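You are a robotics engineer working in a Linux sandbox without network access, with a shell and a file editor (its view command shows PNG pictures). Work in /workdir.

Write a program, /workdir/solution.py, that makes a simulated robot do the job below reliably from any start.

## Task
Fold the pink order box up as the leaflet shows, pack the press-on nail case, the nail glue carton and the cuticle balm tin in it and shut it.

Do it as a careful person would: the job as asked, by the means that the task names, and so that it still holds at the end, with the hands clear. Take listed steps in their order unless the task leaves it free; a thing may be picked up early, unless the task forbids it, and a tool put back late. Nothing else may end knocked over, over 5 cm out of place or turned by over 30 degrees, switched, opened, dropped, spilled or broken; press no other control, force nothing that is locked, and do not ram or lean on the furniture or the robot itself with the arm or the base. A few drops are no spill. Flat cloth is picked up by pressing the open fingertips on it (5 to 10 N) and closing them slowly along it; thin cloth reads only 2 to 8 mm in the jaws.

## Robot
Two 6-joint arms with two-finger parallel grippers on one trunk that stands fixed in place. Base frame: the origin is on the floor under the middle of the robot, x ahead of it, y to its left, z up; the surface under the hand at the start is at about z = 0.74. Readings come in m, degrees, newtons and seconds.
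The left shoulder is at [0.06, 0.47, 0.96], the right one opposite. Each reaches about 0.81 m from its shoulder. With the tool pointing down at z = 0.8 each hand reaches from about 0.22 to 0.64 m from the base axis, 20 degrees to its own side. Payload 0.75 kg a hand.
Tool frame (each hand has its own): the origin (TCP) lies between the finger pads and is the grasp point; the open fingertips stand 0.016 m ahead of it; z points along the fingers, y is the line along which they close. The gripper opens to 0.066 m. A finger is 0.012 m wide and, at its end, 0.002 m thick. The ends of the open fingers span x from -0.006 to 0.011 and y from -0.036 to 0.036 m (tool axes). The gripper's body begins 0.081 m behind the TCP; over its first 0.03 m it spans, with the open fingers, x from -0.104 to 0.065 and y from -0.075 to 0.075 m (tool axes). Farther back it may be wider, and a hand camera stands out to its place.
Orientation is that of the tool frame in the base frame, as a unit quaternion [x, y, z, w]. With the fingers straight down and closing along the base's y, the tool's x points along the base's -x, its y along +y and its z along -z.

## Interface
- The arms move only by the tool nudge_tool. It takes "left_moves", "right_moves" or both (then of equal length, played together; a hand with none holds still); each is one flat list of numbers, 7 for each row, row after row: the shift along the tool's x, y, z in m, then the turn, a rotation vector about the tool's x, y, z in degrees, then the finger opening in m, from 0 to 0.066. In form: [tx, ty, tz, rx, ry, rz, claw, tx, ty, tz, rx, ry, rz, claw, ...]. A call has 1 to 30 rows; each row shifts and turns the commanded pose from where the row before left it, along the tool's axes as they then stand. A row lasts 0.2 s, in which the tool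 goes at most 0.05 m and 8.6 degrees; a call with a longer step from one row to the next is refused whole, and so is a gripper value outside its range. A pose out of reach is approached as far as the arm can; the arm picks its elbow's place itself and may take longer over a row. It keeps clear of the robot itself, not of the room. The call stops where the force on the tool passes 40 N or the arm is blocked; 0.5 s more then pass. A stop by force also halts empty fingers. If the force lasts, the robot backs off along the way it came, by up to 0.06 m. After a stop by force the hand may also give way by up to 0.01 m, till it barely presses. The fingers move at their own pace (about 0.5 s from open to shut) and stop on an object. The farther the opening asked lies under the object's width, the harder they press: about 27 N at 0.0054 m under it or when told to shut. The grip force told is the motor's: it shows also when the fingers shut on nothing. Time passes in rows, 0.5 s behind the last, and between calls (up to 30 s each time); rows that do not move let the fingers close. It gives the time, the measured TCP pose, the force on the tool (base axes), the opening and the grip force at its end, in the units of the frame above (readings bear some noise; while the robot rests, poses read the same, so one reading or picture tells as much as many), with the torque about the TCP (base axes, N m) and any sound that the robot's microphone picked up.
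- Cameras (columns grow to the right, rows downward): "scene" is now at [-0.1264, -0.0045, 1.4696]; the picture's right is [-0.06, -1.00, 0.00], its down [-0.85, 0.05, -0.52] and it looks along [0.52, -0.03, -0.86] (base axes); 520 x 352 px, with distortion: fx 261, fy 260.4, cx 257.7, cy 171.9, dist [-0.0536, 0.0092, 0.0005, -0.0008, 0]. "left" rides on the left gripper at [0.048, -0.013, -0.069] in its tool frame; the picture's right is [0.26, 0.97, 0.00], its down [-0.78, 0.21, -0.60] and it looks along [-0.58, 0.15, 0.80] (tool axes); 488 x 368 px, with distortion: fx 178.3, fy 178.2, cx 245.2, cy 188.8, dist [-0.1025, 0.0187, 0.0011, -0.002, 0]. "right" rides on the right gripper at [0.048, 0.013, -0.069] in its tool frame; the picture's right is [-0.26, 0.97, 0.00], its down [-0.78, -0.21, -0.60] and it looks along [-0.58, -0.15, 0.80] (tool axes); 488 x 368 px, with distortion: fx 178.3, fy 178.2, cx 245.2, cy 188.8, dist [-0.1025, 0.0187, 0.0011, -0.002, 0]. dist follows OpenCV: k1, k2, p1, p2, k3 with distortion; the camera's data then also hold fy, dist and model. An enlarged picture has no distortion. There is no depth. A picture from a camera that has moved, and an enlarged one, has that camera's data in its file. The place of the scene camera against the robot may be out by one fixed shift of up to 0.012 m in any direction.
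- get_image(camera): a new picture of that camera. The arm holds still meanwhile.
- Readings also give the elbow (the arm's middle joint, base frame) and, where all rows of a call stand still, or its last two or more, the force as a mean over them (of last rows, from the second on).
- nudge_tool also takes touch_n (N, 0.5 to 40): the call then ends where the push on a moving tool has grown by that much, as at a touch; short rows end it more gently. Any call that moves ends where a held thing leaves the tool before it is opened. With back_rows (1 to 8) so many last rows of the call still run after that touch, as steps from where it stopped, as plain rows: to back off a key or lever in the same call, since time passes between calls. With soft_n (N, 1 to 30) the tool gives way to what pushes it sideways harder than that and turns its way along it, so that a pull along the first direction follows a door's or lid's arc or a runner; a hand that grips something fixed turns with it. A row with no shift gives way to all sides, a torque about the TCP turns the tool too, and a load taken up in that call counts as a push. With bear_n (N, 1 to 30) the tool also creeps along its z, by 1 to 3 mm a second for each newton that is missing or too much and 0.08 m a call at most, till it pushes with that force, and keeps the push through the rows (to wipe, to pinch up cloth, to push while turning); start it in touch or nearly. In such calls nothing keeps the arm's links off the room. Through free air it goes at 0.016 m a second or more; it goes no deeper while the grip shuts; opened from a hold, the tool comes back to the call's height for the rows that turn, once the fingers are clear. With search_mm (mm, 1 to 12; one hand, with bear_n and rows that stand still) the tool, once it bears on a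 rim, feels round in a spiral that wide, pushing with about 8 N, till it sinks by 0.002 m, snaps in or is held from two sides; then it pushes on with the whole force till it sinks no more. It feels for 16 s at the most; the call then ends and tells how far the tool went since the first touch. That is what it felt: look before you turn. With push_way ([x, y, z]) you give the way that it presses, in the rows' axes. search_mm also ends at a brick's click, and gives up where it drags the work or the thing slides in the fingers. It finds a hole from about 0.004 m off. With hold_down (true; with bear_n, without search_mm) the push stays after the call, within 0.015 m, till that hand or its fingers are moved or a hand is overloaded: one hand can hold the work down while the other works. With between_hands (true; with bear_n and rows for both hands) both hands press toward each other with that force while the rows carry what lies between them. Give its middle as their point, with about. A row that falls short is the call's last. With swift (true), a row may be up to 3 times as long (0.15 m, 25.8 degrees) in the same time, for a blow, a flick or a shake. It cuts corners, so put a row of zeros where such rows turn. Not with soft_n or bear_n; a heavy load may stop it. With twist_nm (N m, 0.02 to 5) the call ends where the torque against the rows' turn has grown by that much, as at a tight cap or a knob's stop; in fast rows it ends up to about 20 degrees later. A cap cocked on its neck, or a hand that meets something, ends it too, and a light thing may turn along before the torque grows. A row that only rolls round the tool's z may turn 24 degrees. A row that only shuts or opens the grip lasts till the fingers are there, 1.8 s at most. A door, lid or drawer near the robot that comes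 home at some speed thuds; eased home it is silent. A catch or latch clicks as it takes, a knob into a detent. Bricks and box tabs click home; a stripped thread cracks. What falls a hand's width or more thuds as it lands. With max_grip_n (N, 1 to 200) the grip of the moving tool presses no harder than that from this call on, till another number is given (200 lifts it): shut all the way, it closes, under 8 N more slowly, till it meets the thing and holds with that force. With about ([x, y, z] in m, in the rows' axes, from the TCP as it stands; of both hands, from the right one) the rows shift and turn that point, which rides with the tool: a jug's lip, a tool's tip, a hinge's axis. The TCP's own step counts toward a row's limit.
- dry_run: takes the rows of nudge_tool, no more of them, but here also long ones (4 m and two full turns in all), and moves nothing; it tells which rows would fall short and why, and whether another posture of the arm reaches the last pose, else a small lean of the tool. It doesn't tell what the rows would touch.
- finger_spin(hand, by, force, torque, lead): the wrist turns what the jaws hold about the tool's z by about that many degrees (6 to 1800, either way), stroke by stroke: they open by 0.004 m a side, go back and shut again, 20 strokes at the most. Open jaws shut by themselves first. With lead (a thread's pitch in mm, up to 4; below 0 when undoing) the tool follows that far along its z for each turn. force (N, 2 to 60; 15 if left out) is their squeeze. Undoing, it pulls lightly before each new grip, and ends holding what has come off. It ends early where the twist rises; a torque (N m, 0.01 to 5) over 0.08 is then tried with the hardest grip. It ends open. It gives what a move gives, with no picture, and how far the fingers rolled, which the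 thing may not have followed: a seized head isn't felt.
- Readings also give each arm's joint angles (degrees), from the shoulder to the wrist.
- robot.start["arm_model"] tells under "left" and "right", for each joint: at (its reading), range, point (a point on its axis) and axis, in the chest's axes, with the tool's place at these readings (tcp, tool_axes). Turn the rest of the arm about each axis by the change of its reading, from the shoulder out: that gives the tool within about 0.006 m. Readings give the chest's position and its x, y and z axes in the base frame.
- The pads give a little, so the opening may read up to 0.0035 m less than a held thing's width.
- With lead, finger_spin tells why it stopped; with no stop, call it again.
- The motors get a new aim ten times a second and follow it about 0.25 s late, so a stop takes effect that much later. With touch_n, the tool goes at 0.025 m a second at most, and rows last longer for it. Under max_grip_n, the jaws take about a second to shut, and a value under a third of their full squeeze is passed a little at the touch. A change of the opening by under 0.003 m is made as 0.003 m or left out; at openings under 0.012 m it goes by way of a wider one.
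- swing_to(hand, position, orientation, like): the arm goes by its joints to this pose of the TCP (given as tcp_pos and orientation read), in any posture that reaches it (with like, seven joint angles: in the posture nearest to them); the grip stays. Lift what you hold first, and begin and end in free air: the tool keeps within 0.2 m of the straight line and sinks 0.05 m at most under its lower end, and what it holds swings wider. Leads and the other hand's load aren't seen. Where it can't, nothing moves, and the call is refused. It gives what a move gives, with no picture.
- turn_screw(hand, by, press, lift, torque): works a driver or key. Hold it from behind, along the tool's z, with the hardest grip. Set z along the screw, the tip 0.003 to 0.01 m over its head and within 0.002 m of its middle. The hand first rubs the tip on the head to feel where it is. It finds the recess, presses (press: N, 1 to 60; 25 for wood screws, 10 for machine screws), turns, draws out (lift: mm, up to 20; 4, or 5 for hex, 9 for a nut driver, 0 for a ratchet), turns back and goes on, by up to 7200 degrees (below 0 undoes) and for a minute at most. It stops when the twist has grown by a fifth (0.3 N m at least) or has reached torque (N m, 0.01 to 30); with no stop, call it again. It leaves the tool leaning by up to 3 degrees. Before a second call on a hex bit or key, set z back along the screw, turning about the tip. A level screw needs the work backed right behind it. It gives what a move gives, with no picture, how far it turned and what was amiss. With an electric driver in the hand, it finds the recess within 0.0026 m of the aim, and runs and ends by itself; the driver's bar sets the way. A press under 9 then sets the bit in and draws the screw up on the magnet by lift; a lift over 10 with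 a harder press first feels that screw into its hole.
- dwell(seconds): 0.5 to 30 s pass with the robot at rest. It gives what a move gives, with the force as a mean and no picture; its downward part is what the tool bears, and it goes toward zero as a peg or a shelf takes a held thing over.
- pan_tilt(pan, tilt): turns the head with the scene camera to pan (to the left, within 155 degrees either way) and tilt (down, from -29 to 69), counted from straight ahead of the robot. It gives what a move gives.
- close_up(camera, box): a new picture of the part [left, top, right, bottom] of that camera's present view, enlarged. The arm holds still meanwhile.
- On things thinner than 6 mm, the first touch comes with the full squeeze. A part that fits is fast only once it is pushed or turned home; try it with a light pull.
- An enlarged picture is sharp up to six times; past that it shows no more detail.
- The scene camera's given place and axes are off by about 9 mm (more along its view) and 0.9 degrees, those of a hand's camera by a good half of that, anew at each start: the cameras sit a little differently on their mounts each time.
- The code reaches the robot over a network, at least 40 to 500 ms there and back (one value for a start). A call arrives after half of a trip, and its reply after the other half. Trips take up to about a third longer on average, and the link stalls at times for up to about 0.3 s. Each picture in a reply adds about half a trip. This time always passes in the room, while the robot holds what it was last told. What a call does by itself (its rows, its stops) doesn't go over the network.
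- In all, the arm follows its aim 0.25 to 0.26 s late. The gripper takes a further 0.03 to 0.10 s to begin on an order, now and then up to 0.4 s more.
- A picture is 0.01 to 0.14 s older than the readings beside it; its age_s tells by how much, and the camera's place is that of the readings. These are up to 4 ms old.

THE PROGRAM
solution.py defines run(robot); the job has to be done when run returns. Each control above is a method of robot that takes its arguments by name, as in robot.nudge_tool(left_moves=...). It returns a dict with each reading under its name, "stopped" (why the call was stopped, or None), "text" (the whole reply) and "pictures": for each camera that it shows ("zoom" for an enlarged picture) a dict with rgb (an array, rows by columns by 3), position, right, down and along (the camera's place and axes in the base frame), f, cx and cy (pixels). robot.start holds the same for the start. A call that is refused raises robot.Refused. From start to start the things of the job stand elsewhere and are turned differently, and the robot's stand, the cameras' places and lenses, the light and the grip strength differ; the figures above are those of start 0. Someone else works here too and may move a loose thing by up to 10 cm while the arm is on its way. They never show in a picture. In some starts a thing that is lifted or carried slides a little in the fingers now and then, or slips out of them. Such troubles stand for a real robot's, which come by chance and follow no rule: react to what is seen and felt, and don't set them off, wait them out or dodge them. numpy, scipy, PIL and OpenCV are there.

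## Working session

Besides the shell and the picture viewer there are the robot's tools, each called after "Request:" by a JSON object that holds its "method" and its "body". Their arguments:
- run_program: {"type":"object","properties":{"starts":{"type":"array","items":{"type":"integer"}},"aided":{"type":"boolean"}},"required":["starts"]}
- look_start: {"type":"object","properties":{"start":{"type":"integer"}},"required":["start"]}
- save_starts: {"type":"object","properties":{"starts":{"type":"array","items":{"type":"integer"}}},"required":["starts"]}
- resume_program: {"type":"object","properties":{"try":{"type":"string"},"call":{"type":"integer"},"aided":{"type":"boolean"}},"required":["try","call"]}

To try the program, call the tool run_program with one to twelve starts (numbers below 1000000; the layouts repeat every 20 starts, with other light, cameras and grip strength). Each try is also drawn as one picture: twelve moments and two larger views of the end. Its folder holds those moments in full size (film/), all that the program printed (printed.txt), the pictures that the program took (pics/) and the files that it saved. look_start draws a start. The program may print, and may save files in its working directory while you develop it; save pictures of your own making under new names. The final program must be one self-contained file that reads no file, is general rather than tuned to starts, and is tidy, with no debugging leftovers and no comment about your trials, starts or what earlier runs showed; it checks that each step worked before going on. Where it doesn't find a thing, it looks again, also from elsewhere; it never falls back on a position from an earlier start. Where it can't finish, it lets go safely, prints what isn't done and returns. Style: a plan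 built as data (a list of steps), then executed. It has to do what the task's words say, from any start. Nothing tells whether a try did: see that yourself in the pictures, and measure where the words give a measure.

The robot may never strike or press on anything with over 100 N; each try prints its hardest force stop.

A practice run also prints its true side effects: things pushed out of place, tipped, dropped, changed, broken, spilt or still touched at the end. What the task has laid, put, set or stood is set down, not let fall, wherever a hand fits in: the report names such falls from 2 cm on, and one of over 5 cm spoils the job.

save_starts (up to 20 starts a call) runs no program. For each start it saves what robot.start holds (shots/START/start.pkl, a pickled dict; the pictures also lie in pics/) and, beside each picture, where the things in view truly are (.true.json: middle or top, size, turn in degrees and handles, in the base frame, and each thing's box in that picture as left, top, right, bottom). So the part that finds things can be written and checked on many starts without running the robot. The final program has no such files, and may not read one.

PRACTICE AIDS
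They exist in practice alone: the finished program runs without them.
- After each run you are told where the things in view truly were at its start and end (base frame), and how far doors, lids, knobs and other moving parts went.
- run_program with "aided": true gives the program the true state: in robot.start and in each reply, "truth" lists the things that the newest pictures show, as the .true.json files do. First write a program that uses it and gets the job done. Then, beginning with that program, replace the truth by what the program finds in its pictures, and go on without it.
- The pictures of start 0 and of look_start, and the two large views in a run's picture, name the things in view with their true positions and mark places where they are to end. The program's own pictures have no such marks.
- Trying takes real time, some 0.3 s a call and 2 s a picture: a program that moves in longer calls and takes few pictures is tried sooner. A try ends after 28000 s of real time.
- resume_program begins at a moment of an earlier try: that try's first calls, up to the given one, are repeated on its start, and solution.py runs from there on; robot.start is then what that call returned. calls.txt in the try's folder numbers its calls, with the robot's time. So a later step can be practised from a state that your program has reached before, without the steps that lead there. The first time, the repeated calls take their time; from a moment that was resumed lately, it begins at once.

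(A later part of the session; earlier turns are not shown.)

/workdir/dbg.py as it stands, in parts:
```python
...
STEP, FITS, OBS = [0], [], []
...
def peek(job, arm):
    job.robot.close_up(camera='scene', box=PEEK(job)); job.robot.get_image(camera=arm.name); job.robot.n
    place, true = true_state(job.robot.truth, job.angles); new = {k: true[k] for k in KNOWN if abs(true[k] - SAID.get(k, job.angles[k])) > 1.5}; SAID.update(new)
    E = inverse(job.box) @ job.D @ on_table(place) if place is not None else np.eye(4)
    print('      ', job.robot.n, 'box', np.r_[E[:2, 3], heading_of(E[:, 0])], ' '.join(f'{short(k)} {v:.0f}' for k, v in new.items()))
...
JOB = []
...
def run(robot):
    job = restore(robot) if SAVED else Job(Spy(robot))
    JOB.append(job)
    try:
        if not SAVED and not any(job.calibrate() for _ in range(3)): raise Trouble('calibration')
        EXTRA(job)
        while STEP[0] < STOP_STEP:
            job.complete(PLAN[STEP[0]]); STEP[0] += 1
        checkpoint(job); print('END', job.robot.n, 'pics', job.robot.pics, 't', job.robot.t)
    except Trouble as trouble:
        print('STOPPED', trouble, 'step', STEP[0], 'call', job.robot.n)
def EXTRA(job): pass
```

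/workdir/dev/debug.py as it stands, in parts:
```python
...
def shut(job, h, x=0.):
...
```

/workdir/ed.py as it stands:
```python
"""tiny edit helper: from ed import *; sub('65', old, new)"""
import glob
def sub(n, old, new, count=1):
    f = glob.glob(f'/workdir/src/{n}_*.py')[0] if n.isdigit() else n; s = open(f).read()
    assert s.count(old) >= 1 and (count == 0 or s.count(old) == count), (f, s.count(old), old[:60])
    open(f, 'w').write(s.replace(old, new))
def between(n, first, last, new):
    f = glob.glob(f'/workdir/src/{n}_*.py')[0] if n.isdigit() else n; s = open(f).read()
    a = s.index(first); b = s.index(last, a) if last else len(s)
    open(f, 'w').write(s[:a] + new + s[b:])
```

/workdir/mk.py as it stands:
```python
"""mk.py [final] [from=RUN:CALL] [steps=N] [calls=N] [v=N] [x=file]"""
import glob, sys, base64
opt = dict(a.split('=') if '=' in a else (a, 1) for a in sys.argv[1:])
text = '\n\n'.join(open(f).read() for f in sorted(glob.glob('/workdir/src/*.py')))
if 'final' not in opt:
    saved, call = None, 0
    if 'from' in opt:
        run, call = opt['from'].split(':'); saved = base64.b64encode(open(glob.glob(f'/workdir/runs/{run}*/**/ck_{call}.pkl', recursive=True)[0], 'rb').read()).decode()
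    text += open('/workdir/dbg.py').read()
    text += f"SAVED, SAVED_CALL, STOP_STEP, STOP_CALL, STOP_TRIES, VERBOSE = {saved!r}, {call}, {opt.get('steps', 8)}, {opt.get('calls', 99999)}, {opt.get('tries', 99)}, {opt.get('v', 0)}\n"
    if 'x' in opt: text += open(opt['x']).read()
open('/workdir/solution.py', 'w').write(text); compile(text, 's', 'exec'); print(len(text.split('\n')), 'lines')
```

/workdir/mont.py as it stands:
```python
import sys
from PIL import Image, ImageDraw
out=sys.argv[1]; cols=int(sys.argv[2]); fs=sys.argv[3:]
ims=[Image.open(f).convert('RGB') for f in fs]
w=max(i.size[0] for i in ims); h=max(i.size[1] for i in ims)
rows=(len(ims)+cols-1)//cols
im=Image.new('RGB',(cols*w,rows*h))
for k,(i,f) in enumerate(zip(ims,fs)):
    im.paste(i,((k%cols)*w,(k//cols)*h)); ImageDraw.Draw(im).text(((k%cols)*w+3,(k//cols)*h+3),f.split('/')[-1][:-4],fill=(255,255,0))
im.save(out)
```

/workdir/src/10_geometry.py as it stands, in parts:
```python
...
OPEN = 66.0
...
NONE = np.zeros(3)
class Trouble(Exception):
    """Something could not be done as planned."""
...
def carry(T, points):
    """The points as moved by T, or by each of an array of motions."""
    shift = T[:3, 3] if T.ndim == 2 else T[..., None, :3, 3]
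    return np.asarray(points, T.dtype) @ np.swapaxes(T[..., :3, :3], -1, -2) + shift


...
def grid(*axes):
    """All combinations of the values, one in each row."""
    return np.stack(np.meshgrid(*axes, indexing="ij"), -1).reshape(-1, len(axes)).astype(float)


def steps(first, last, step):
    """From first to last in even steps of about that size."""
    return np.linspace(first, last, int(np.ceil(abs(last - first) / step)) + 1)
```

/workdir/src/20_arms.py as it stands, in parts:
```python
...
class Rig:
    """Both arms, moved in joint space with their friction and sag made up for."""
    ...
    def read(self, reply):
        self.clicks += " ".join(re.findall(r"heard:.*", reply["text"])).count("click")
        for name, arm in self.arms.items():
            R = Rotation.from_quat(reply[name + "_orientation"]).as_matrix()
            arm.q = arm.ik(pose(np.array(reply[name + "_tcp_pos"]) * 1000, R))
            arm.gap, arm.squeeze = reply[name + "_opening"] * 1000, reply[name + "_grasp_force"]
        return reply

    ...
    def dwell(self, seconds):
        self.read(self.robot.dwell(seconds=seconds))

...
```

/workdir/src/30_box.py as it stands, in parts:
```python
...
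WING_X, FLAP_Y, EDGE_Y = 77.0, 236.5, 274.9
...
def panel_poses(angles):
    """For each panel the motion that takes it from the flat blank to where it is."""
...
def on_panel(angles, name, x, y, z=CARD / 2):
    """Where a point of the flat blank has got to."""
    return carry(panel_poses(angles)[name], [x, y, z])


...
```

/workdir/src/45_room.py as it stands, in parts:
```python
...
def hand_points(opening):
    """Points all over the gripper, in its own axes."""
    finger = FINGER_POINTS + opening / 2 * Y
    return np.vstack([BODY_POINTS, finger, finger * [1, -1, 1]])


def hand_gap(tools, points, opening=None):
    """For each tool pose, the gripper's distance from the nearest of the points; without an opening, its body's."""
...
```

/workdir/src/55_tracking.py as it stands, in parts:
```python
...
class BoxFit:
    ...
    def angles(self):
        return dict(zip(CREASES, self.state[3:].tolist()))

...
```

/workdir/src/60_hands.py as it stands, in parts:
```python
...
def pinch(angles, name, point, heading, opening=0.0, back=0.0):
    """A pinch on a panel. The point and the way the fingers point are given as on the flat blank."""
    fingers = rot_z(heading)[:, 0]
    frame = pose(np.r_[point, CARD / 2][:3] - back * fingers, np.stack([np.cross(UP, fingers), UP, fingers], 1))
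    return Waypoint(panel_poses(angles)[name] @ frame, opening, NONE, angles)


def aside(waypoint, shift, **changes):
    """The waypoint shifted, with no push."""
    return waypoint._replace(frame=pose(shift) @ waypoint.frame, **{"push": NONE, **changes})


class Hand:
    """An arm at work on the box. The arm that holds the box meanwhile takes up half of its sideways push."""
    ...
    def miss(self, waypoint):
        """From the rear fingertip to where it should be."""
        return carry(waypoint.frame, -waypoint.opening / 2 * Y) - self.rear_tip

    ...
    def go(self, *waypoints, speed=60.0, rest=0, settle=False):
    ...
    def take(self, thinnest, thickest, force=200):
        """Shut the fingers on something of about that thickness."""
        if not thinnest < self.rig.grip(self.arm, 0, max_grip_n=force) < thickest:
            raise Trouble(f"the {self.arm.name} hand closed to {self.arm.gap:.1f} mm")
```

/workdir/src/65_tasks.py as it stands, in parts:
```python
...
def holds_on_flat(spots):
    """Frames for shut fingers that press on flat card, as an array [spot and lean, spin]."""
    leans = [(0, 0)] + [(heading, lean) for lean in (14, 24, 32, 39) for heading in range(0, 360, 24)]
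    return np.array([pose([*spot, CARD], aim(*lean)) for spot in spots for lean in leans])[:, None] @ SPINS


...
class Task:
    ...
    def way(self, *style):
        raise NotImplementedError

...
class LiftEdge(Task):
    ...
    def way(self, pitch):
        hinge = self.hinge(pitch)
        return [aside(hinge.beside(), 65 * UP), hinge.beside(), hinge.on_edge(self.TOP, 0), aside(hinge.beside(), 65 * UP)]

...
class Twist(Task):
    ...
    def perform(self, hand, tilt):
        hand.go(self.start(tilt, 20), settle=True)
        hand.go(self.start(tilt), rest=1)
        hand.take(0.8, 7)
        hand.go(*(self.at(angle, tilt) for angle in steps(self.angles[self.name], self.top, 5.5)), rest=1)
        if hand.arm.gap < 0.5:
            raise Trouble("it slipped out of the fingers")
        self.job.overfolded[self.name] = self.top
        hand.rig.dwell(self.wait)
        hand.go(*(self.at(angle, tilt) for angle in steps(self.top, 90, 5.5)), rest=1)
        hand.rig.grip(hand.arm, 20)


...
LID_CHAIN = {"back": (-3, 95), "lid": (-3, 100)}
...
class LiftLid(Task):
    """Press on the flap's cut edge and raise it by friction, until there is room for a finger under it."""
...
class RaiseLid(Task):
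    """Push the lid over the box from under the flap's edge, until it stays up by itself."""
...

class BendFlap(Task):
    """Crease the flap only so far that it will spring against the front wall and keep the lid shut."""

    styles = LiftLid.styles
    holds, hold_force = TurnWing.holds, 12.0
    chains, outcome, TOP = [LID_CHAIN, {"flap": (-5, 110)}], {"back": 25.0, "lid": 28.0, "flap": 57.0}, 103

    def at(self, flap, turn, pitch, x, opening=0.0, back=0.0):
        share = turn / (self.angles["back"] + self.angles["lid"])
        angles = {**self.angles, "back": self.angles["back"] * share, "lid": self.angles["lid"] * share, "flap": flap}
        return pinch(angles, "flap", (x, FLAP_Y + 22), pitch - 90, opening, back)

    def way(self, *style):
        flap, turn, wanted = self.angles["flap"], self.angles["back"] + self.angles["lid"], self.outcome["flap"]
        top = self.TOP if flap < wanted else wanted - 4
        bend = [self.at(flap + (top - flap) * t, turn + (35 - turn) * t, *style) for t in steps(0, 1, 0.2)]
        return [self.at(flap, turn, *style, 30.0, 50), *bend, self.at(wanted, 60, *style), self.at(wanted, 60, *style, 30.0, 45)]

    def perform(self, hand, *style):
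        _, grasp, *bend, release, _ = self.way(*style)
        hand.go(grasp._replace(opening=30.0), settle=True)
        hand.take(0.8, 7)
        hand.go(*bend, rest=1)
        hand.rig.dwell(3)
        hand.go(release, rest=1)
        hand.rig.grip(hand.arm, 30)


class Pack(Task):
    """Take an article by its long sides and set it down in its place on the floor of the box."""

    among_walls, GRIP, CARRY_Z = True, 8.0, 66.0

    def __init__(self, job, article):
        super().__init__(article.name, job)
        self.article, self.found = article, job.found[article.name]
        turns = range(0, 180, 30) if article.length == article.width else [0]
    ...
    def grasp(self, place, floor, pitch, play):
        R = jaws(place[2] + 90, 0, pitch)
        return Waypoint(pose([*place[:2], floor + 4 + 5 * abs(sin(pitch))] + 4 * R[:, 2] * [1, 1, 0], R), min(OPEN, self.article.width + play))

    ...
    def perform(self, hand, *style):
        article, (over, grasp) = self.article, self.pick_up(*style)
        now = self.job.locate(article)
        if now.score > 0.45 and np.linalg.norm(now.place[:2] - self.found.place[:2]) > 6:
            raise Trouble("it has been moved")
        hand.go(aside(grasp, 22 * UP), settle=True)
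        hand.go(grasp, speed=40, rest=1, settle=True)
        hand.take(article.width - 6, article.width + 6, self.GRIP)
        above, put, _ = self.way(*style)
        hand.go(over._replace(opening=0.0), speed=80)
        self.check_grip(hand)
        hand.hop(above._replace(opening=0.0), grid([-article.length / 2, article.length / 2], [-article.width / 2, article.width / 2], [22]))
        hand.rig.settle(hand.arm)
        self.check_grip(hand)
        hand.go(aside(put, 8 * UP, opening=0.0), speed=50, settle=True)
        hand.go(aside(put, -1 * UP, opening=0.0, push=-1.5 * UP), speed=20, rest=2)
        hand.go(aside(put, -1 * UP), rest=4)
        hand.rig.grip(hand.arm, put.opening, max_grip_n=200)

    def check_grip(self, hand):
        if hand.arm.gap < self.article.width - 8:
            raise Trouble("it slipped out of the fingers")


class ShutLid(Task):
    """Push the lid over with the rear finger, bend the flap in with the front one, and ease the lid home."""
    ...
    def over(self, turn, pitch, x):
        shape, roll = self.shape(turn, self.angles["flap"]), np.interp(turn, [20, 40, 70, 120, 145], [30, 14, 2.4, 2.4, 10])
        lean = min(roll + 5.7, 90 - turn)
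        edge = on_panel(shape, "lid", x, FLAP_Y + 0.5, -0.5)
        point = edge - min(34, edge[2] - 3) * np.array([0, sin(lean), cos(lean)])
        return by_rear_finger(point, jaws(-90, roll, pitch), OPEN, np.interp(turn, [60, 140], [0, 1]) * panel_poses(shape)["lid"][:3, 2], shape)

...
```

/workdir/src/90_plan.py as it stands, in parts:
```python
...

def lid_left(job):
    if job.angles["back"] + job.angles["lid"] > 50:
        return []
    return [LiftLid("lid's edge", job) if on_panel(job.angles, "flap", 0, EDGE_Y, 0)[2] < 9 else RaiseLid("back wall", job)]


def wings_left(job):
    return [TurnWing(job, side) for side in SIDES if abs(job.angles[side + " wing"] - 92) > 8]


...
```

Request:
{"method": "resume_program", "body": {"try": "081_start5", "call": 635, "aided": true}}

```text
start 5: the program ran to its end; ended at 2066 s after 208 calls; force stops 2, the hardest at 50 N; side effects: none; picture: runs/082_start5/film.png
truly, at the start (base frame, m): pink order box middle [0.327, -0.139, 0.741], turned -146.0 degrees; press-on nail case middle [0.509, -0.004, 0.756], turned -132.0 degrees; pink order box inside top [0.328, -0.14, 0.743], turned -146.0 degrees; nail glue carton middle [0.45, 0.05, 0.756], turned -132.0 degrees; cuticle balm tin middle [0.394, 0.1, 0.756], turned -132.0 degrees; pink order box left front ear middle [0.362, -0.003, 0.741], turned to -0.0 degrees (shut 90.0, open 0.0); order board middle [0.45, 0.05, 0.744], turned -132.0 degrees; pink order box back wall middle [0.378, -0.214, 0.741], turned to -0.0 degrees (shut 90.0, open 0.0); pink order box right side middle [0.24, -0.198, 0.741], turned to -0.0 degrees (shut 90.0, open 0.0); pink order box front wall middle [0.276, -0.064, 0.741], turned to -0.0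 degrees (shut 90.0, open 0.0); pink order box inner wall middle [0.246, -0.02, 0.741], turned to 0.0 degrees (shut 90.0, open 0.0); pink order box left side middle [0.414, -0.08, 0.741], turned to -0.0 degrees (shut 90.0, open 0.0); pink order box wall top middle [0.261, -0.042, 0.741], turned to -0.0 degrees (shut 90.0, open 0.0); pink order box right back ear middle [0.29, -0.272, 0.741], turned to 0.0 degrees (shut 90.0, open 0.0); pink order box right front ear middle [0.188, -0.121, 0.741], turned to -0.0 degrees (shut 90.0, open 0.0); pink order box left back ear middle [0.464, -0.154, 0.741], turned to 0.0 degrees (shut 90.0, open 0.0)
truly, at the end (base frame, m): pink order box middle [0.33, -0.075, 0.741], turned -169.0 degrees; press-on nail case middle [0.361, -0.074, 0.751], turned 102.0 degrees; pink order box inside top [0.331, -0.077, 0.743], turned -169.0 degrees; nail glue carton middle [0.3, -0.103, 0.751], turned 10.0 degrees; cuticle balm tin middle [0.296, -0.054, 0.752], turned -32.0 degrees; pink order box lid flap middle [0.36, -0.222, 0.894], turned to 53.1 degrees (shut 90.0, open 0.0); pink order box right lid wing middle [0.277, -0.206, 0.831], turned to 87.4 degrees (shut 90.0, open 0.0); pink order box lid middle [0.356, -0.206, 0.821], turned to 34.1 degrees (shut 90.0, open 0.0); pink order box left lid wing middle [0.43, -0.176, 0.831], turned to 87.5 degrees (shut 90.0, open 0.0); pink order box right back ear middle [0.288, -0.146, 0.765], turned to 93.9 degrees (shut 90.0, open 0.0); pink order box back wall middle [0.347, -0.16, 0.754], turned to 30.8 degrees (shut 90.0, open 0.0); order box leaflet middle [0.623, -0.416, 0.873], turned -135.0 degrees; pink order box left back ear middle [0.397, -0.125, 0.765], turned to 93.1 degrees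 (shut 90.0, open 0.0); pink order box right side middle [0.25, -0.091, 0.765], turned to 89.2 degrees (shut 90.0, open 0.0); pink order box left side middle [0.411, -0.059, 0.765], turned to 89.2 degrees (shut 90.0, open 0.0)
truly, parts that move: pink order box left front ear turns from 90 (shut) to 0 (open) degrees: -0 at the start, -0 to 94.3 on the way, 89.6 at the end; pink order box back wall turns from 90 (shut) to 0 (open) degrees: -0 at the start, -0 to 36.9 on the way, 30.8 at the end; pink order box right side turns from 90 (shut) to 0 (open) degrees: -0 at the start, -0 to 90.3 on the way, 89.2 at the end; pink order box front wall turns from 90 (shut) to 0 (open) degrees: -0 at the start, -0 to 90.7 on the way, 89.4 at the end; pink order box inner wall turns from 90 (shut) to 0 (open) degrees: 0 at the start, 0 to 99.2 on the way, 90.2 at the end; pink order box left side turns from 90 (shut) to 0 (open) degrees: -0 at the start, -0 to 90.3 on the way, 89.2 at the end; pink order box wall top turns from 90 (shut) to 0 (open) degrees: -0 at the start, -0.2 to 97.8 on the way, 88.9 at the end; pink order box right back ear turns from 90 (shut) to 0 (open) degrees: 0 at the start, 0 to 93.9 on the way, 93.9 at the end
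box [-29.7   5.9] fl 3.0 sc 0.70 err [ 0.3 -2.3] yaw 0 z 11
  ngc [447.  48.  50.] in box [-177.3  -91.9] fl 8.0 sc 0.77 err [ 1.5 -1.2] yaw 2 z 16
@742 t1841 nail glue carton: R(-22, 0, 0)0 m16 cpu 0
  see 745 [0.92] mv 0 err [-1.2  1.4  0.2] top 98/89
  ngc [446.  48.  50.] in box [-175.8  -92.2] fl 8.0 sc 0.68 err [ 0.5 -1.2] yaw 2 z 16
   take 25.5
  see 768 [0.87] mv 1 err [-0.6  1.7  0.3] top 98/89
  pnc [338. -91. 109.] in box [-30.4   6.3] fl 3.0 sc 0.70 err [ 1.  -2.3] yaw 0 z 11
  ngc [ 282. -127.   14.] in box [34.5 22.3] fl 3.0 sc 0.58 err [ 1.7 -2.4] yaw -3 z 11
  cbt [390.  98.   0.] in box [-139.2 -157. ] fl 8.0 sc 0.80 err [ 0.2 -1.6] yaw -48 z 16
@773 t1896 cuticle balm tin: L(12, 0, 180)1 m9 cpu 0
  see 776 [0.89] mv 0 err [-0.7  1.4  0.2] top 98/89
  cbt [390.  98.   0.] in box [-139.1 -157. ] fl 8.0 sc 0.81 err [ 0.2 -1.6] yaw -48 z 16
   take 40.7
  see 795 [0.89] mv 0 err [-0.7  1.7  0.1] top 98/89
  pnc [338. -91. 108.] in box [-29.7   5.4] fl 3.0 sc 0.70 err [ 0.4 -1.7] yaw -1 z 11
  ngc [ 282. -127.   14.] in box [34.8 22.2] fl 3.0 sc 0.58 err [ 1.7 -2.4] yaw -3 z 11
  cbt [271. -78.   0.] in box [ 29.8 -27.7] fl 3.0 sc 0.83 err [ 0.4 -1.5] yaw 24 z 12
@800 t1946 lid: R(-16, 25)1 m14 hold [-31. -59.  52.] lean 45 cpu 0
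  see 803 [0.92] mv 0 err [-0.7  1.4  0.1] top 98/89
  see 808 [0.91] mv 1 err [-0.9  2.   0.1] top 98/89
   # 811 ['stopped in row 30 (right hand): the force on the tool passed its limit at 50 N (the readings are from after the stop); the commanded pose is now the measured one']
Trouble with the lid: a move was stopped: stopped in row 30 (right hand): the force on the tool passed its limit at 50 N (the readings are from after the stop); the commanded pose is now the measured one.
  see 822 [0.88] mv 16 err [-1.1  1.5  0. ] back 25/26 lid 34/33 flap 53/53 top 98/89
@822 t2008 lid: R(-16, 25)1 m12 hold [-25. -65.  50.] lean 45 cpu 0
  see 824 [0.89] mv 0 err [-1.3  1.3 -0. ] top 98/89
  see 830 [0.9] mv 1 err [-1.2  1.6  0.1] top 98/89
   # 833 ['stopped in row 30 (right hand): the force on the tool passed its limit at 49 N (the readings are from after the stop); the commanded pose is now the measured one']
Trouble with the lid: a move was stopped: stopped in row 30 (right hand): the force on the tool passed its limit at 49 N (the readings are from after the stop); the commanded pose is now the measured one.
  see 843 [0.77] mv 24 err [-1.4  1.   0.2] back 25/31 lid 41/34 flap 47/53
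STOPPED debug stop step 7 call 843
```

```bash
cd /workdir; cat runs/082_start5/printed.txt | head -32; grep -n "" runs/082_start5/calls.txt | sed -n '803,815p' | cut -c1-200
```

```text
@635 t0 move R [ 339.  -94. -141.] > [ 323.  -94. -151.] > [ 307.  -94. -161.] cpu 3
  see 639 [0.81] mv 1 err [0.4 1.3 0.4] top 98/89
   take 1.8
  see 653 [0.91] mv 2 err [-0.6  2.   0.1] top 98/89
@635 t1623 left wing: R(27,)0 m12 hold [-40. -25.   3.] lean 14 cpu 4
  see 656 [0.89] mv 0 err [-0.5  1.7  0.1] top 98/89
  see 665 [0.89] mv 0 err [-0.4  1.6  0. ] top 98/89
   take 1.8
  see 682 [0.9] mv 1 err [-0.5  2.   0.1] back 34/33 lid 26/28 lw 90/90 top 98/89
@682 t1720 flap: R(0, 35)0 m16 hold [-40.   0.   3.] lean 24 cpu 3
  see 685 [0.89] mv 1 err [-0.1  1.6  0.2] top 98/89
  see 691 [0.82] mv 0 err [-0.2  1.7  0.2] top 98/89
   take 1.8
  see 706 [0.92] mv 2 err [-0.9  1.8  0.1] back 22/24 lid 36/35 flap 53/53 top 98/89
  pnc [503.  -6.  47.] in box [-215.3  -21.8] fl 8.0 sc 0.79 err [-0.6 -0.8] yaw -1 z 16
@707 t1781 press-on nail case: R(-22, 0, 0)0 m16 cpu 0
  see 710 [0.92] mv 0 err [-0.9  1.6  0.1] top 98/89
  pnc [503.  -6.  48.] in box [-214.7  -22.1] fl 8.0 sc 0.77 err [-1.2 -0.8] yaw 0 z 16
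   take 44.4
  see 738 [0.93] mv 2 err [-0.7  1.8  0.3] top 98/89
  pnc [338. -91. 109.] in box [-29.7   5.9] fl 3.0 sc 0.70 err [ 0.3 -2.3] yaw 0 z 11
  ngc [447.  48.  50.] in box [-177.3  -91.9] fl 8.0 sc 0.77 err [ 1.5 -1.2] yaw 2 z 16
@742 t1841 nail glue carton: R(-22, 0, 0)0 m16 cpu 0
  see 745 [0.92] mv 0 err [-1.2  1.4  0.2] top 98/89
  ngc [446.  48.  50.] in box [-175.8  -92.2] fl 8.0 sc 0.68 err [ 0.5 -1.2] yaw 2 z 16
   take 25.5
  see 768 [0.87] mv 1 err [-0.6  1.7  0.3] top 98/89
  pnc [338. -91. 109.] in box [-30.4   6.3] fl 3.0 sc 0.70 err [ 1.  -2.3] yaw 0 z 11
  ngc [ 282. -127.   14.] in box [34.5 22.3] fl 3.0 sc 0.58 err [ 1.7 -2.4] yaw -3 z 11
  cbt [390.  98.   0.] in box [-139.2 -157. ] fl 8.0 sc 0.80 err [ 0.2 -1.6] yaw -48 z 16
@773 t1896 cuticle balm tin: L(12, 0, 180)1 m9 cpu 0
  see 776 [0.89] mv 0 err [-0.7  1.4  0.2] top 98/89
803:803 1958.3 s close_up
804:804 1960.4 s nudge_tool
805:805 1961.9 s nudge_tool
806:806 1968.7 s nudge_tool
807:807 1970.8 s nudge_tool
808:808 1971.0 s close_up
809:809 1973.9 s nudge_tool
810:810 1975.0 s nudge_tool
811:811 1981.6 s nudge_tool
812:812 1983.4 s nudge_tool
813:813 1985.3 s nudge_tool
814:814 1992.1 s nudge_tool
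815:815 1994.4 s nudge_tool
```

View /workdir/runs/082_start5/film.png

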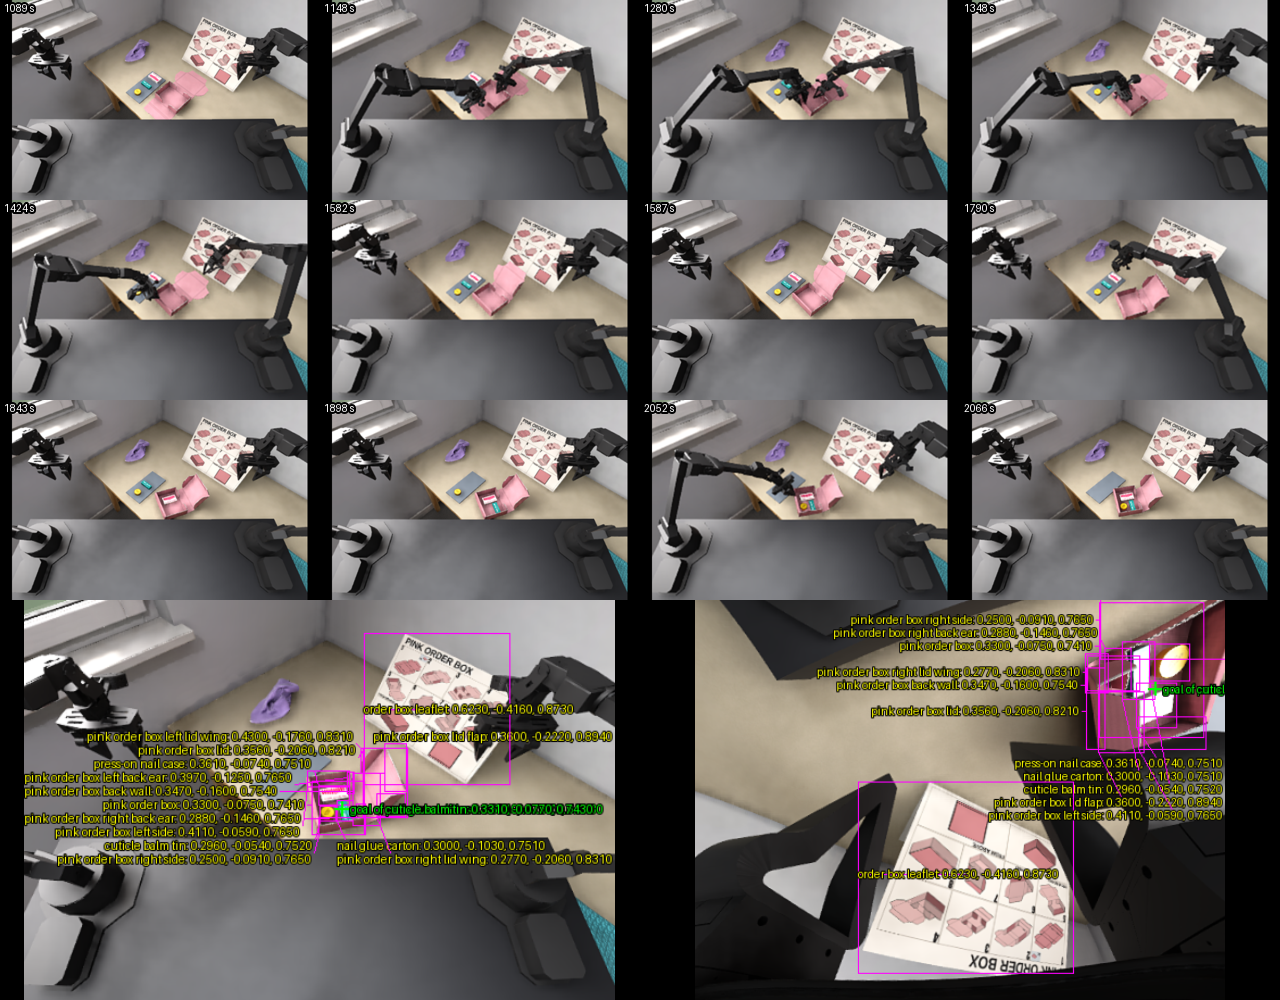

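```bash
cd /workdir && cat > x1.py <<'EOF'
def _perf(self, hand, *style):
    first = min(self.angles["back"] + self.angles["lid"], 140)
    hand.go(self.way(*style)[1], settle=True)
    for turn in steps(first, 147, 12):
        hand.go(self.over(turn, *style), speed=50, rest=1)
        r = hand.rig.robot.reply
        print('turn', round(turn), 'miss', hand.miss(self.over(turn, *style)), 'F', r['right_force'], r['left_force'], 'q', hand.arm.q, 'gaps', hand_gap(hand.arm.tool, carry(hand.holder.tool, hand_points(0)), OPEN))
        peek(hand.job, hand.arm)
    raise Trouble('x')
ShutLid.perform = _perf
EOF
python3 mk.py from=082:800 tries=1 x=x1.py
```

```text
2251 lines
```

Request:
{"method": "resume_program", "body": {"try": "082_start5", "call": 800, "aided": true}}

```text
start 5: the program ran to its end; ended at 2025 s after 50 calls; force stops 1, the hardest at 44 N; side effects: none; picture: runs/083_start5/film.png
truly, at the start (base frame, m): pink order box middle [0.327, -0.139, 0.741], turned -146.0 degrees; press-on nail case middle [0.509, -0.004, 0.756], turned -132.0 degrees; pink order box inside top [0.328, -0.14, 0.743], turned -146.0 degrees; nail glue carton middle [0.45, 0.05, 0.756], turned -132.0 degrees; cuticle balm tin middle [0.394, 0.1, 0.756], turned -132.0 degrees; pink order box left front ear middle [0.362, -0.003, 0.741], turned to -0.0 degrees (shut 90.0, open 0.0); order board middle [0.45, 0.05, 0.744], turned -132.0 degrees; pink order box back wall middle [0.378, -0.214, 0.741], turned to -0.0 degrees (shut 90.0, open 0.0); pink order box right side middle [0.24, -0.198, 0.741], turned to -0.0 degrees (shut 90.0, open 0.0); pink order box front wall middle [0.276, -0.064, 0.741], turned to -0.0 degrees (shut 90.0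, open 0.0); pink order box inner wall middle [0.246, -0.02, 0.741], turned to 0.0 degrees (shut 90.0, open 0.0); pink order box left side middle [0.414, -0.08, 0.741], turned to -0.0 degrees (shut 90.0, open 0.0); pink order box wall top middle [0.261, -0.042, 0.741], turned to -0.0 degrees (shut 90.0, open 0.0); pink order box right back ear middle [0.29, -0.272, 0.741], turned to 0.0 degrees (shut 90.0, open 0.0); pink order box right front ear middle [0.188, -0.121, 0.741], turned to -0.0 degrees (shut 90.0, open 0.0); pink order box left back ear middle [0.464, -0.154, 0.741], turned to 0.0 degrees (shut 90.0, open 0.0)
truly, at the end (base frame, m): pink order box middle [0.318, -0.084, 0.741], turned -165.0 degrees; press-on nail case middle [0.349, -0.081, 0.751], turned 106.0 degrees; pink order box inside top [0.319, -0.085, 0.743], turned -165.0 degrees; nail glue carton middle [0.29, -0.114, 0.751], turned 14.0 degrees; cuticle balm tin middle [0.284, -0.067, 0.752], turned -29.0 degrees; pink order box lid flap middle [0.359, -0.233, 0.892], turned to 53.1 degrees (shut 90.0, open 0.0); pink order box right lid wing middle [0.275, -0.221, 0.83], turned to 85.3 degrees (shut 90.0, open 0.0); pink order box lid middle [0.354, -0.214, 0.82], turned to 33.8 degrees (shut 90.0, open 0.0); pink order box left lid wing middle [0.426, -0.18, 0.83], turned to 85.4 degrees (shut 90.0, open 0.0); pink order box right back ear middle [0.281, -0.158, 0.765], turned to 93.9 degrees (shut 90.0, open 0.0); pink order box back wall middle [0.341, -0.168, 0.753], turned to 29.4 degrees (shut 90.0, open 0.0); order box leaflet middle [0.623, -0.416, 0.873], turned -135.0 degrees; pink order box left back ear middle [0.388, -0.129, 0.765], turned to 93.1 degrees (shut 90.0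, open 0.0); pink order box right side middle [0.24, -0.105, 0.765], turned to 89.2 degrees (shut 90.0, open 0.0); pink order box left side middle [0.397, -0.062, 0.765], turned to 89.2 degrees (shut 90.0, open 0.0); pink order box wall top middle [0.302, -0.023, 0.789], turned to 88.9 degrees (shut 90.0, open 0.0)
truly, parts that move: pink order box left front ear turns from 90 (shut) to 0 (open) degrees: -0 at the start, -0 to 90 on the way, 90 at the end; pink order box back wall turns from 90 (shut) to 0 (open) degrees: -0 at the start, -0 to 66.3 on the way, 29.4 at the end; pink order box right side turns from 90 (shut) to 0 (open) degrees: -0 at the start, -0 to 89.7 on the way, 89.2 at the end; pink order box front wall turns from 90 (shut) to 0 (open) degrees: -0 at the start, -0 to 90.7 on the way, 89.4 at the end; pink order box inner wall turns from 90 (shut) to 0 (open) degrees: 0 at the start, 0 to 90.4 on the way, 90.4 at the end; pink order box left side turns from 90 (shut) to 0 (open) degrees: -0 at the start, -0 to 89.8 on the way, 89.2 at the end; pink order box wall top turns from 90 (shut) to 0 (open) degrees: -0 at the start, -0 to 88.9 on the way, 88.9 at the end; pink order box right back ear turns from 90 (shut) to 0 (open) degrees: 0 at the start, 0 to 105.4 on the way, 93.9 at the end
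@800 t0 lid: R(-16, 25)1 m14 hold [-31. -59.  52.] lean 45 cpu 0
  see 803 [0.88] mv 0 top 98/89
  see 812 [0.87] mv 0 err [-0.9  2.   0.2] top 98/89
turn 59 miss [-1.2 -1.   0.8] F [-4.7, -5.5, 1.9] [-1.2, 1.9, 12.8] q [  44.     3.6  129.7   -3.2   27.4 -152.6] gaps 60.0
       817 box [ 0.9 -1.5 -0.2] front 90 top 89 inner 90 back 25
turn 70 miss [0.3 0.1 0.4] F [-3.3, -6.2, -0.4] [-1.4, 1.8, 12.5] q [  50.2    4.8  124.7  -11.8   33.9 -140.8] gaps 60.0
       820 box [ 0.9 -1.4 -0.1] back 32 lid 41
turn 81 miss [ 0.7 -0.1  0.5] F [-3.7, -6.7, -1.2] [-1.7, 2.3, 12.2] q [  54.2    6.   120.7  -13.    37.4 -136.4] gaps 60.0
       823 box [ 0.9 -1.4 -0.1] back 40 lid 45
turn 92 miss [0.4 0.1 0.8] F [-3.1, -5.5, -0.7] [-1.0, 2.4, 13.3] q [  57.1    7.4  117.6  -13.2   39.4 -133.9] gaps 60.0
       826 box [ 1.  -1.5 -0.1] back 46 lid 50
turn 103 miss [0.8 0.3 1.3] F [-3.4, -8.0, -0.3] [-1.3, 2.0, 12.3] q [  60.     9.7  114.2  -14.1   41.  -130.5] gaps 60.0
       829 box [ 1.  -1.5 -0.2] back 53 lid 54
turn 114 miss [ 0.7 -0.6  1.5] F [-2.6, -8.1, -1.1] [-0.4, 1.9, 12.6] q [  62.6   12.3  111.1  -15.2   42.2 -127.3] gaps 59.13755152185454
       832 box [ 0.9 -1.5 -0.1] back 59 lid 59
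turn 125 miss [ 0.9 -6.8 -0.4] F [-6.6, -17.0, 9.0] [-4.1, 4.6, 13.5] q [  63.5   14.   109.6  -14.2   41.4 -125.7] gaps 50.6458290484024
       835 box [ 0.7 -1.5 -0.2] back 63 lid 62 lbe 94 rbe 95
turn 136 miss [  7.3 -14.1  -9.6] F [-8.9, -25.1, 24.9] [-1.2, 7.4, 13.5] q [  62.9   14.3  109.2  -12.1   38.4 -126.2] gaps 45.2990066116245
       838 box [-6.3 -6.8 -2.2] back 66 lbe 103 lw 86 rbe 104 rw 86
   # 839 ['stopped in row 2 (right hand): the force on the tool passed its limit at 44 N (the readings are from after the stop); the commanded pose is now the measured one']
Trouble with the lid: a move was stopped: stopped in row 2 (right hand): the force on the tool passed its limit at 44 N (the readings are from after the stop); the commanded pose is now the measured one.
  see 850 [0.82] mv 18 err [-1.   1.6  0.2] back 29/29 lid 34/34 flap 54/53 top 98/89
STOPPED debug stop step 7 call 850
```

```bash
cd /workdir; ls runs/083_start5/pics | grep png | tr '\n' ' '
```

```text
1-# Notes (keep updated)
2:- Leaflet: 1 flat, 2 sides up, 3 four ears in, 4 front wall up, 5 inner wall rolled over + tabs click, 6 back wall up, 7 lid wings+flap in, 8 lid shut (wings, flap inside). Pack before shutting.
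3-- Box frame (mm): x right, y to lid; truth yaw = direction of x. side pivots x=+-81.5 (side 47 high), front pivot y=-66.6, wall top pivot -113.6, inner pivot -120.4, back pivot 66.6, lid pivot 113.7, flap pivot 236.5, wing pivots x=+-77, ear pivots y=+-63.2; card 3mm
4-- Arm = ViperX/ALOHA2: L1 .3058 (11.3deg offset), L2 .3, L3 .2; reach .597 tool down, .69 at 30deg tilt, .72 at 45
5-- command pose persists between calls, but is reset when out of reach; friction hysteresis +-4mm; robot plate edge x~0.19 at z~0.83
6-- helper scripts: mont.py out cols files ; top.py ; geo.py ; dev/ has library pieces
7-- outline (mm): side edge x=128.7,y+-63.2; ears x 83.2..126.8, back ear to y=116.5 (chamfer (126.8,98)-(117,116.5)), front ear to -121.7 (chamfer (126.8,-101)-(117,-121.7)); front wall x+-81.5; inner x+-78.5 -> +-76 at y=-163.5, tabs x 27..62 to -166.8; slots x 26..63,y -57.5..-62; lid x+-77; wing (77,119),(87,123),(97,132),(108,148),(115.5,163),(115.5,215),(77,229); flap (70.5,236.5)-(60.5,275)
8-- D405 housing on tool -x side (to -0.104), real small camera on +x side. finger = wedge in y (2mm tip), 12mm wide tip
--
869_zoom.png 872_zoom.png 881_zoom.png 885_zoom.png 886_right.png 888_zoom.png 889_right.png 892_zoom.png 893_right.png 895_zoom.png 896_right.png 898_zoom.png 899_right.png 901_zoom.png 902_right.png 904_zoom.png 905_right.png 907_zoom.png 908_right.png 920_zoom.png 
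```

```bash
cd /workdir && python3 mont.py v/a.png 2 runs/083_start5/pics/{901,904,907}_zoom.png runs/083_start5/pics/905_right.png; grep -h -i -E "back|lid" runs/066_start5/printed.txt | head -20 | cut -c1-220; echo; cat runs/065_start5/printed.txt | head -20 | cut -c1-220
```

```text
   SEE 557 scene box [0.322, -0.11, 0.741] -158.0 tilt 0; lid flap 58.3; wall top 81.6; front wall 90.5; inner wall 97.5; lid 39.5; left lid wing 88.9; right lid wing 88.6; left side 88.8; back wall 48.9; left back ear 9
   SEE 559 scene lid 49.1; back wall 71.1; right side 90.3
   SEE 561 scene box [0.323, -0.11, 0.741] -158.0 tilt 0; lid flap 49.9; front wall 89.3; lid 64.7; back wall 82.5; left back ear 88.9
   SEE 563 scene box [0.324, -0.109, 0.741] -160.0 tilt 0; lid flap 69.7; lid 68.1; back wall 83.6
   SEE 565 scene lid flap 87.4; front wall 90.1; lid 75.8; back wall 85.2; right back ear 89.3
Traceback (most recent call last):

   work (0, 0) [22. 42.]
   top hold (-25, 60, 38, 315) slack,other,walls,plate [20. 25. 25. 73.]
  hold err [-0.8 -0.2  1.2] rot [-0.1 -0.2  0.2] F [ 1. -7. 13.] gap 0.0
a err [-0.1  0.3 -0.2] gap 66.0 0.2
   SEE 559 scene box [0.321, -0.11, 0.741] -158.0 tilt 0; lid flap 58.3; wall top 81.6; inner wall 97.5; front wall 90.6; lid 39.3; left lid wing 88.9; right lid wing 88.6; left side 88.8; right front ear 90.1; back wall
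b err [-1.   1.6 -0. ] gap 66.0 0.0
   SEE 561 scene lid 49.5; back wall 69.9; right side 90.3
c err [-0.4  1.2 -0.1] gap 66.0 0.1
   SEE 567 scene box [0.277, -0.014, 0.741] -158.0 tilt 0; lid 40.8; back wall 51.0; right back ear 89.9
CHECKPOINT over call 567
d err [ 0.7 -1.2 -0.2] gap 47.1 0.5
   SEE 569 scene box [0.276, -0.014, 0.742] -158.0 tilt 0; lid flap 66.9; lid 45.5; back wall 52.1
e err [ 0.2 -1.3  0.4] gap 37.3 0.0
   SEE 571 scene box [0.276, -0.014, 0.741] -158.0 tilt 0; lid flap 83.5; lid 54.2
f err [-0.8 -1.3  0.2] gap 37.5 0.9
   SEE 573 scene lid flap 91.6; lid 69.9; back wall 46.0
g err [-2.5  3.8 -0.8] gap 51.7 0.1
   SEE 575 scene box [0.276, 0.001, 0.743] -160.0 tilt 1; lid flap 80.3; lid 64.8; back wall 34.7
h err [-4.7 10.6 -0.3] gap 52.900000000000006 3.7
   SEE 577 scene box [0.275, 0.004, 0.743] -159.0 tilt 1; lid flap 77.8; lid 79.5; back wall 17.5
```

View /workdir/v/a.png

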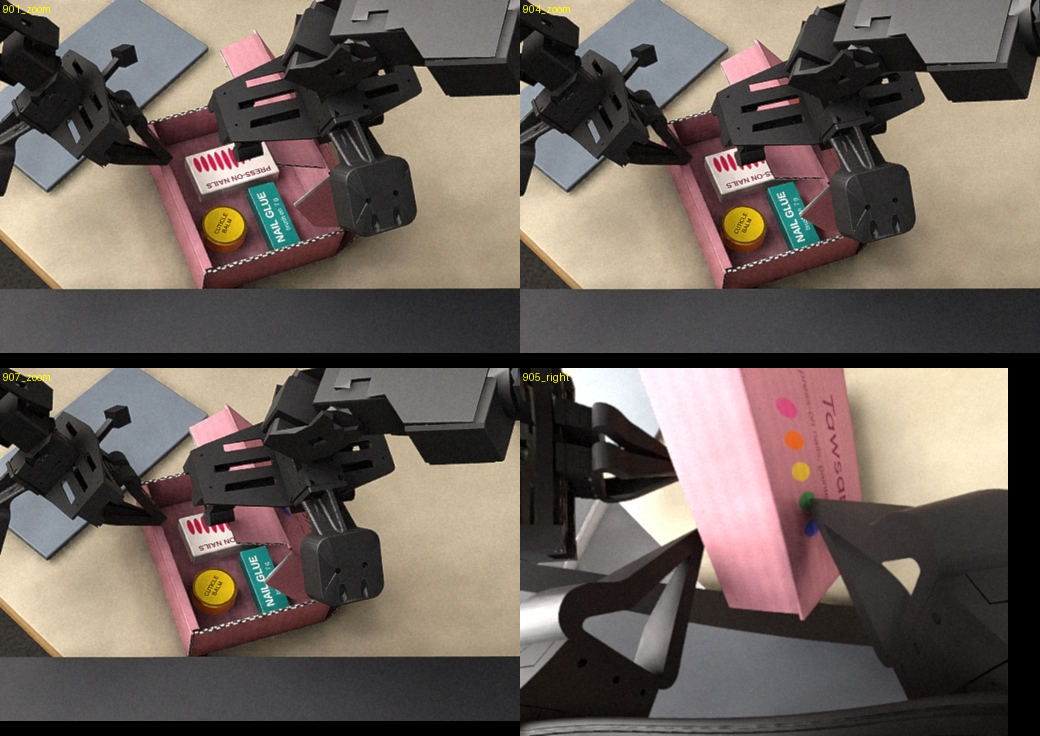

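```bash
cd /workdir
cat > e1.py <<'EOF'
from ed import *
between('65','class BendFlap','class Pack','''class StandLid(Task):
    """Pinch the flap and draw the lid upright, so that the back wall's crease bends and the lid's straightens.

    Only if the back wall leads will the wings pass over the ears when the lid is shut."""

    styles, chains, outcome = LiftLid.styles, LiftLid.chains, {"back": 46.0, "lid": 14.0}
    holds, hold_force, wait = holds_on_flat(grid([-40, 0, 40], [0, 20, 40])), 14.0, 30

    def course(self):
        """Angles of back wall, lid and flap at the turning point, and where the fingers let go."""
        return (86, 6, self.angles["flap"]), (50, 12, self.angles["flap"])

    def at(self, shape, pull, pitch, x, opening=0.0, back=0.0):
        angles = {**self.angles, **dict(zip(("back", "lid", "flap"), shape))}
        grip = pinch(angles, "flap", (x, FLAP_Y + 22), pitch - 90, opening, back)
        return grip._replace(push=pull * panel_poses(angles)["lid"][:3, 1])

    def way(self, *style):
        first, (top, last) = np.array([self.angles[name] for name in ("back", "lid", "flap")]), self.course()
        out = [self.at(first + t * (top - first), min(3.0, 8 * t), *style) for t in steps(0, 1, 0.2)]
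        return [self.at(first, 0, *style, 30.0, 50), *out, self.at(last, 2, *style), self.at(last, 0, *style, 30.0, 45)]

    def perform(self, hand, *style):
        _, grasp, *out, release, _ = self.way(*style)
        hand.go(grasp._replace(opening=30.0), settle=True)
        hand.take(0.8, 7)
        hand.go(*out, rest=1)
        hand.keep(0.5)
        hand.rig.dwell(self.wait)
        hand.go(release, aside(release, NONE), rest=1)
        hand.rig.grip(hand.arm, 30)


class BendFlap(StandLid):
    """Crease the flap only so far that it will spring against the front wall and keep the lid shut."""

    chains, outcome, wait = [LID_CHAIN, {"flap": (-5, 110)}], {"back": 38.0, "lid": 14.0, "flap": 56.0}, 3

    def course(self):
        wanted = self.outcome["flap"]
        return (32, 6, 105 if self.angles["flap"] < wanted - 6 else wanted - 4), (45, 12, wanted)


''')
sub('65','''        if hand.arm.gap < 0.5:
            raise Trouble("it slipped out of the fingers")
''','''        hand.keep(0.5)
''')
sub('65','''
    def check_grip(self, hand):
        if hand.arm.gap < self.article.width - 8:
            raise Trouble("it slipped out of the fingers")
''','')
sub('65','self.check_grip(hand)','hand.keep(article.width - 8)',2)
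s=open('src/60_hands.py').read()
open('src/60_hands.py','w').write(s+'''
    def keep(self, thinnest):
        if self.arm.gap < thinnest:
            raise Trouble(f"it slipped out of the {self.arm.name} hand")
''')
between('90','def lid_left','def wings_left','''def lid_left(job):
    if job.angles["back"] + job.angles["lid"] > 40:
        return [StandLid("back wall", job)] if job.angles["back"] < job.angles["lid"] + 12 else []
    return [LiftLid("lid's edge", job) if on_panel(job.angles, "flap", 0, EDGE_Y, 0)[2] < 9 else RaiseLid("open lid", job)]


''')
sub('dbg.py',"        EXTRA(job)\n","        if FIRST_STEP is not None: STEP[0] = FIRST_STEP\n        EXTRA(job)\n")
sub('mk.py','''    if 'x' in opt''','''    text += f"FIRST_STEP = {opt.get('step')}\\n"
    if 'x' in opt''')
EOF
python3 e1.py; cat > x1.py <<'EOF'
_dwell = Rig.dwell
def _d(rig, s):
    _dwell(rig, s)
    if s > 2: peek(JOB[0], JOB[0].busy[-1])
Rig.dwell = _d
def _perf(self, hand, *style):
    go = Hand.go
    def slow(h, *ws, **k):
        for i in range(0, len(ws), 2):
            go(h, *ws[i:i + 2], **(k if i + 2 >= len(ws) else {**k, 'rest': 0})); print('  ', {n: round(float(v)) for n, v in ws[i:i + 2][-1].angles.items()}, h.miss(ws[i:i + 2][-1]), 'gap %.0f' % h.arm.gap); peek(h.job, h.arm)
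    Hand.go = slow
    try: _old(self, hand, *style)
    finally: Hand.go = go
_old, ShutLid.perform = ShutLid.perform, _perf
EOF
python3 mk.py from=081:609 step=3 tries=1 x=x1.py
```

```text
2271 lines
```

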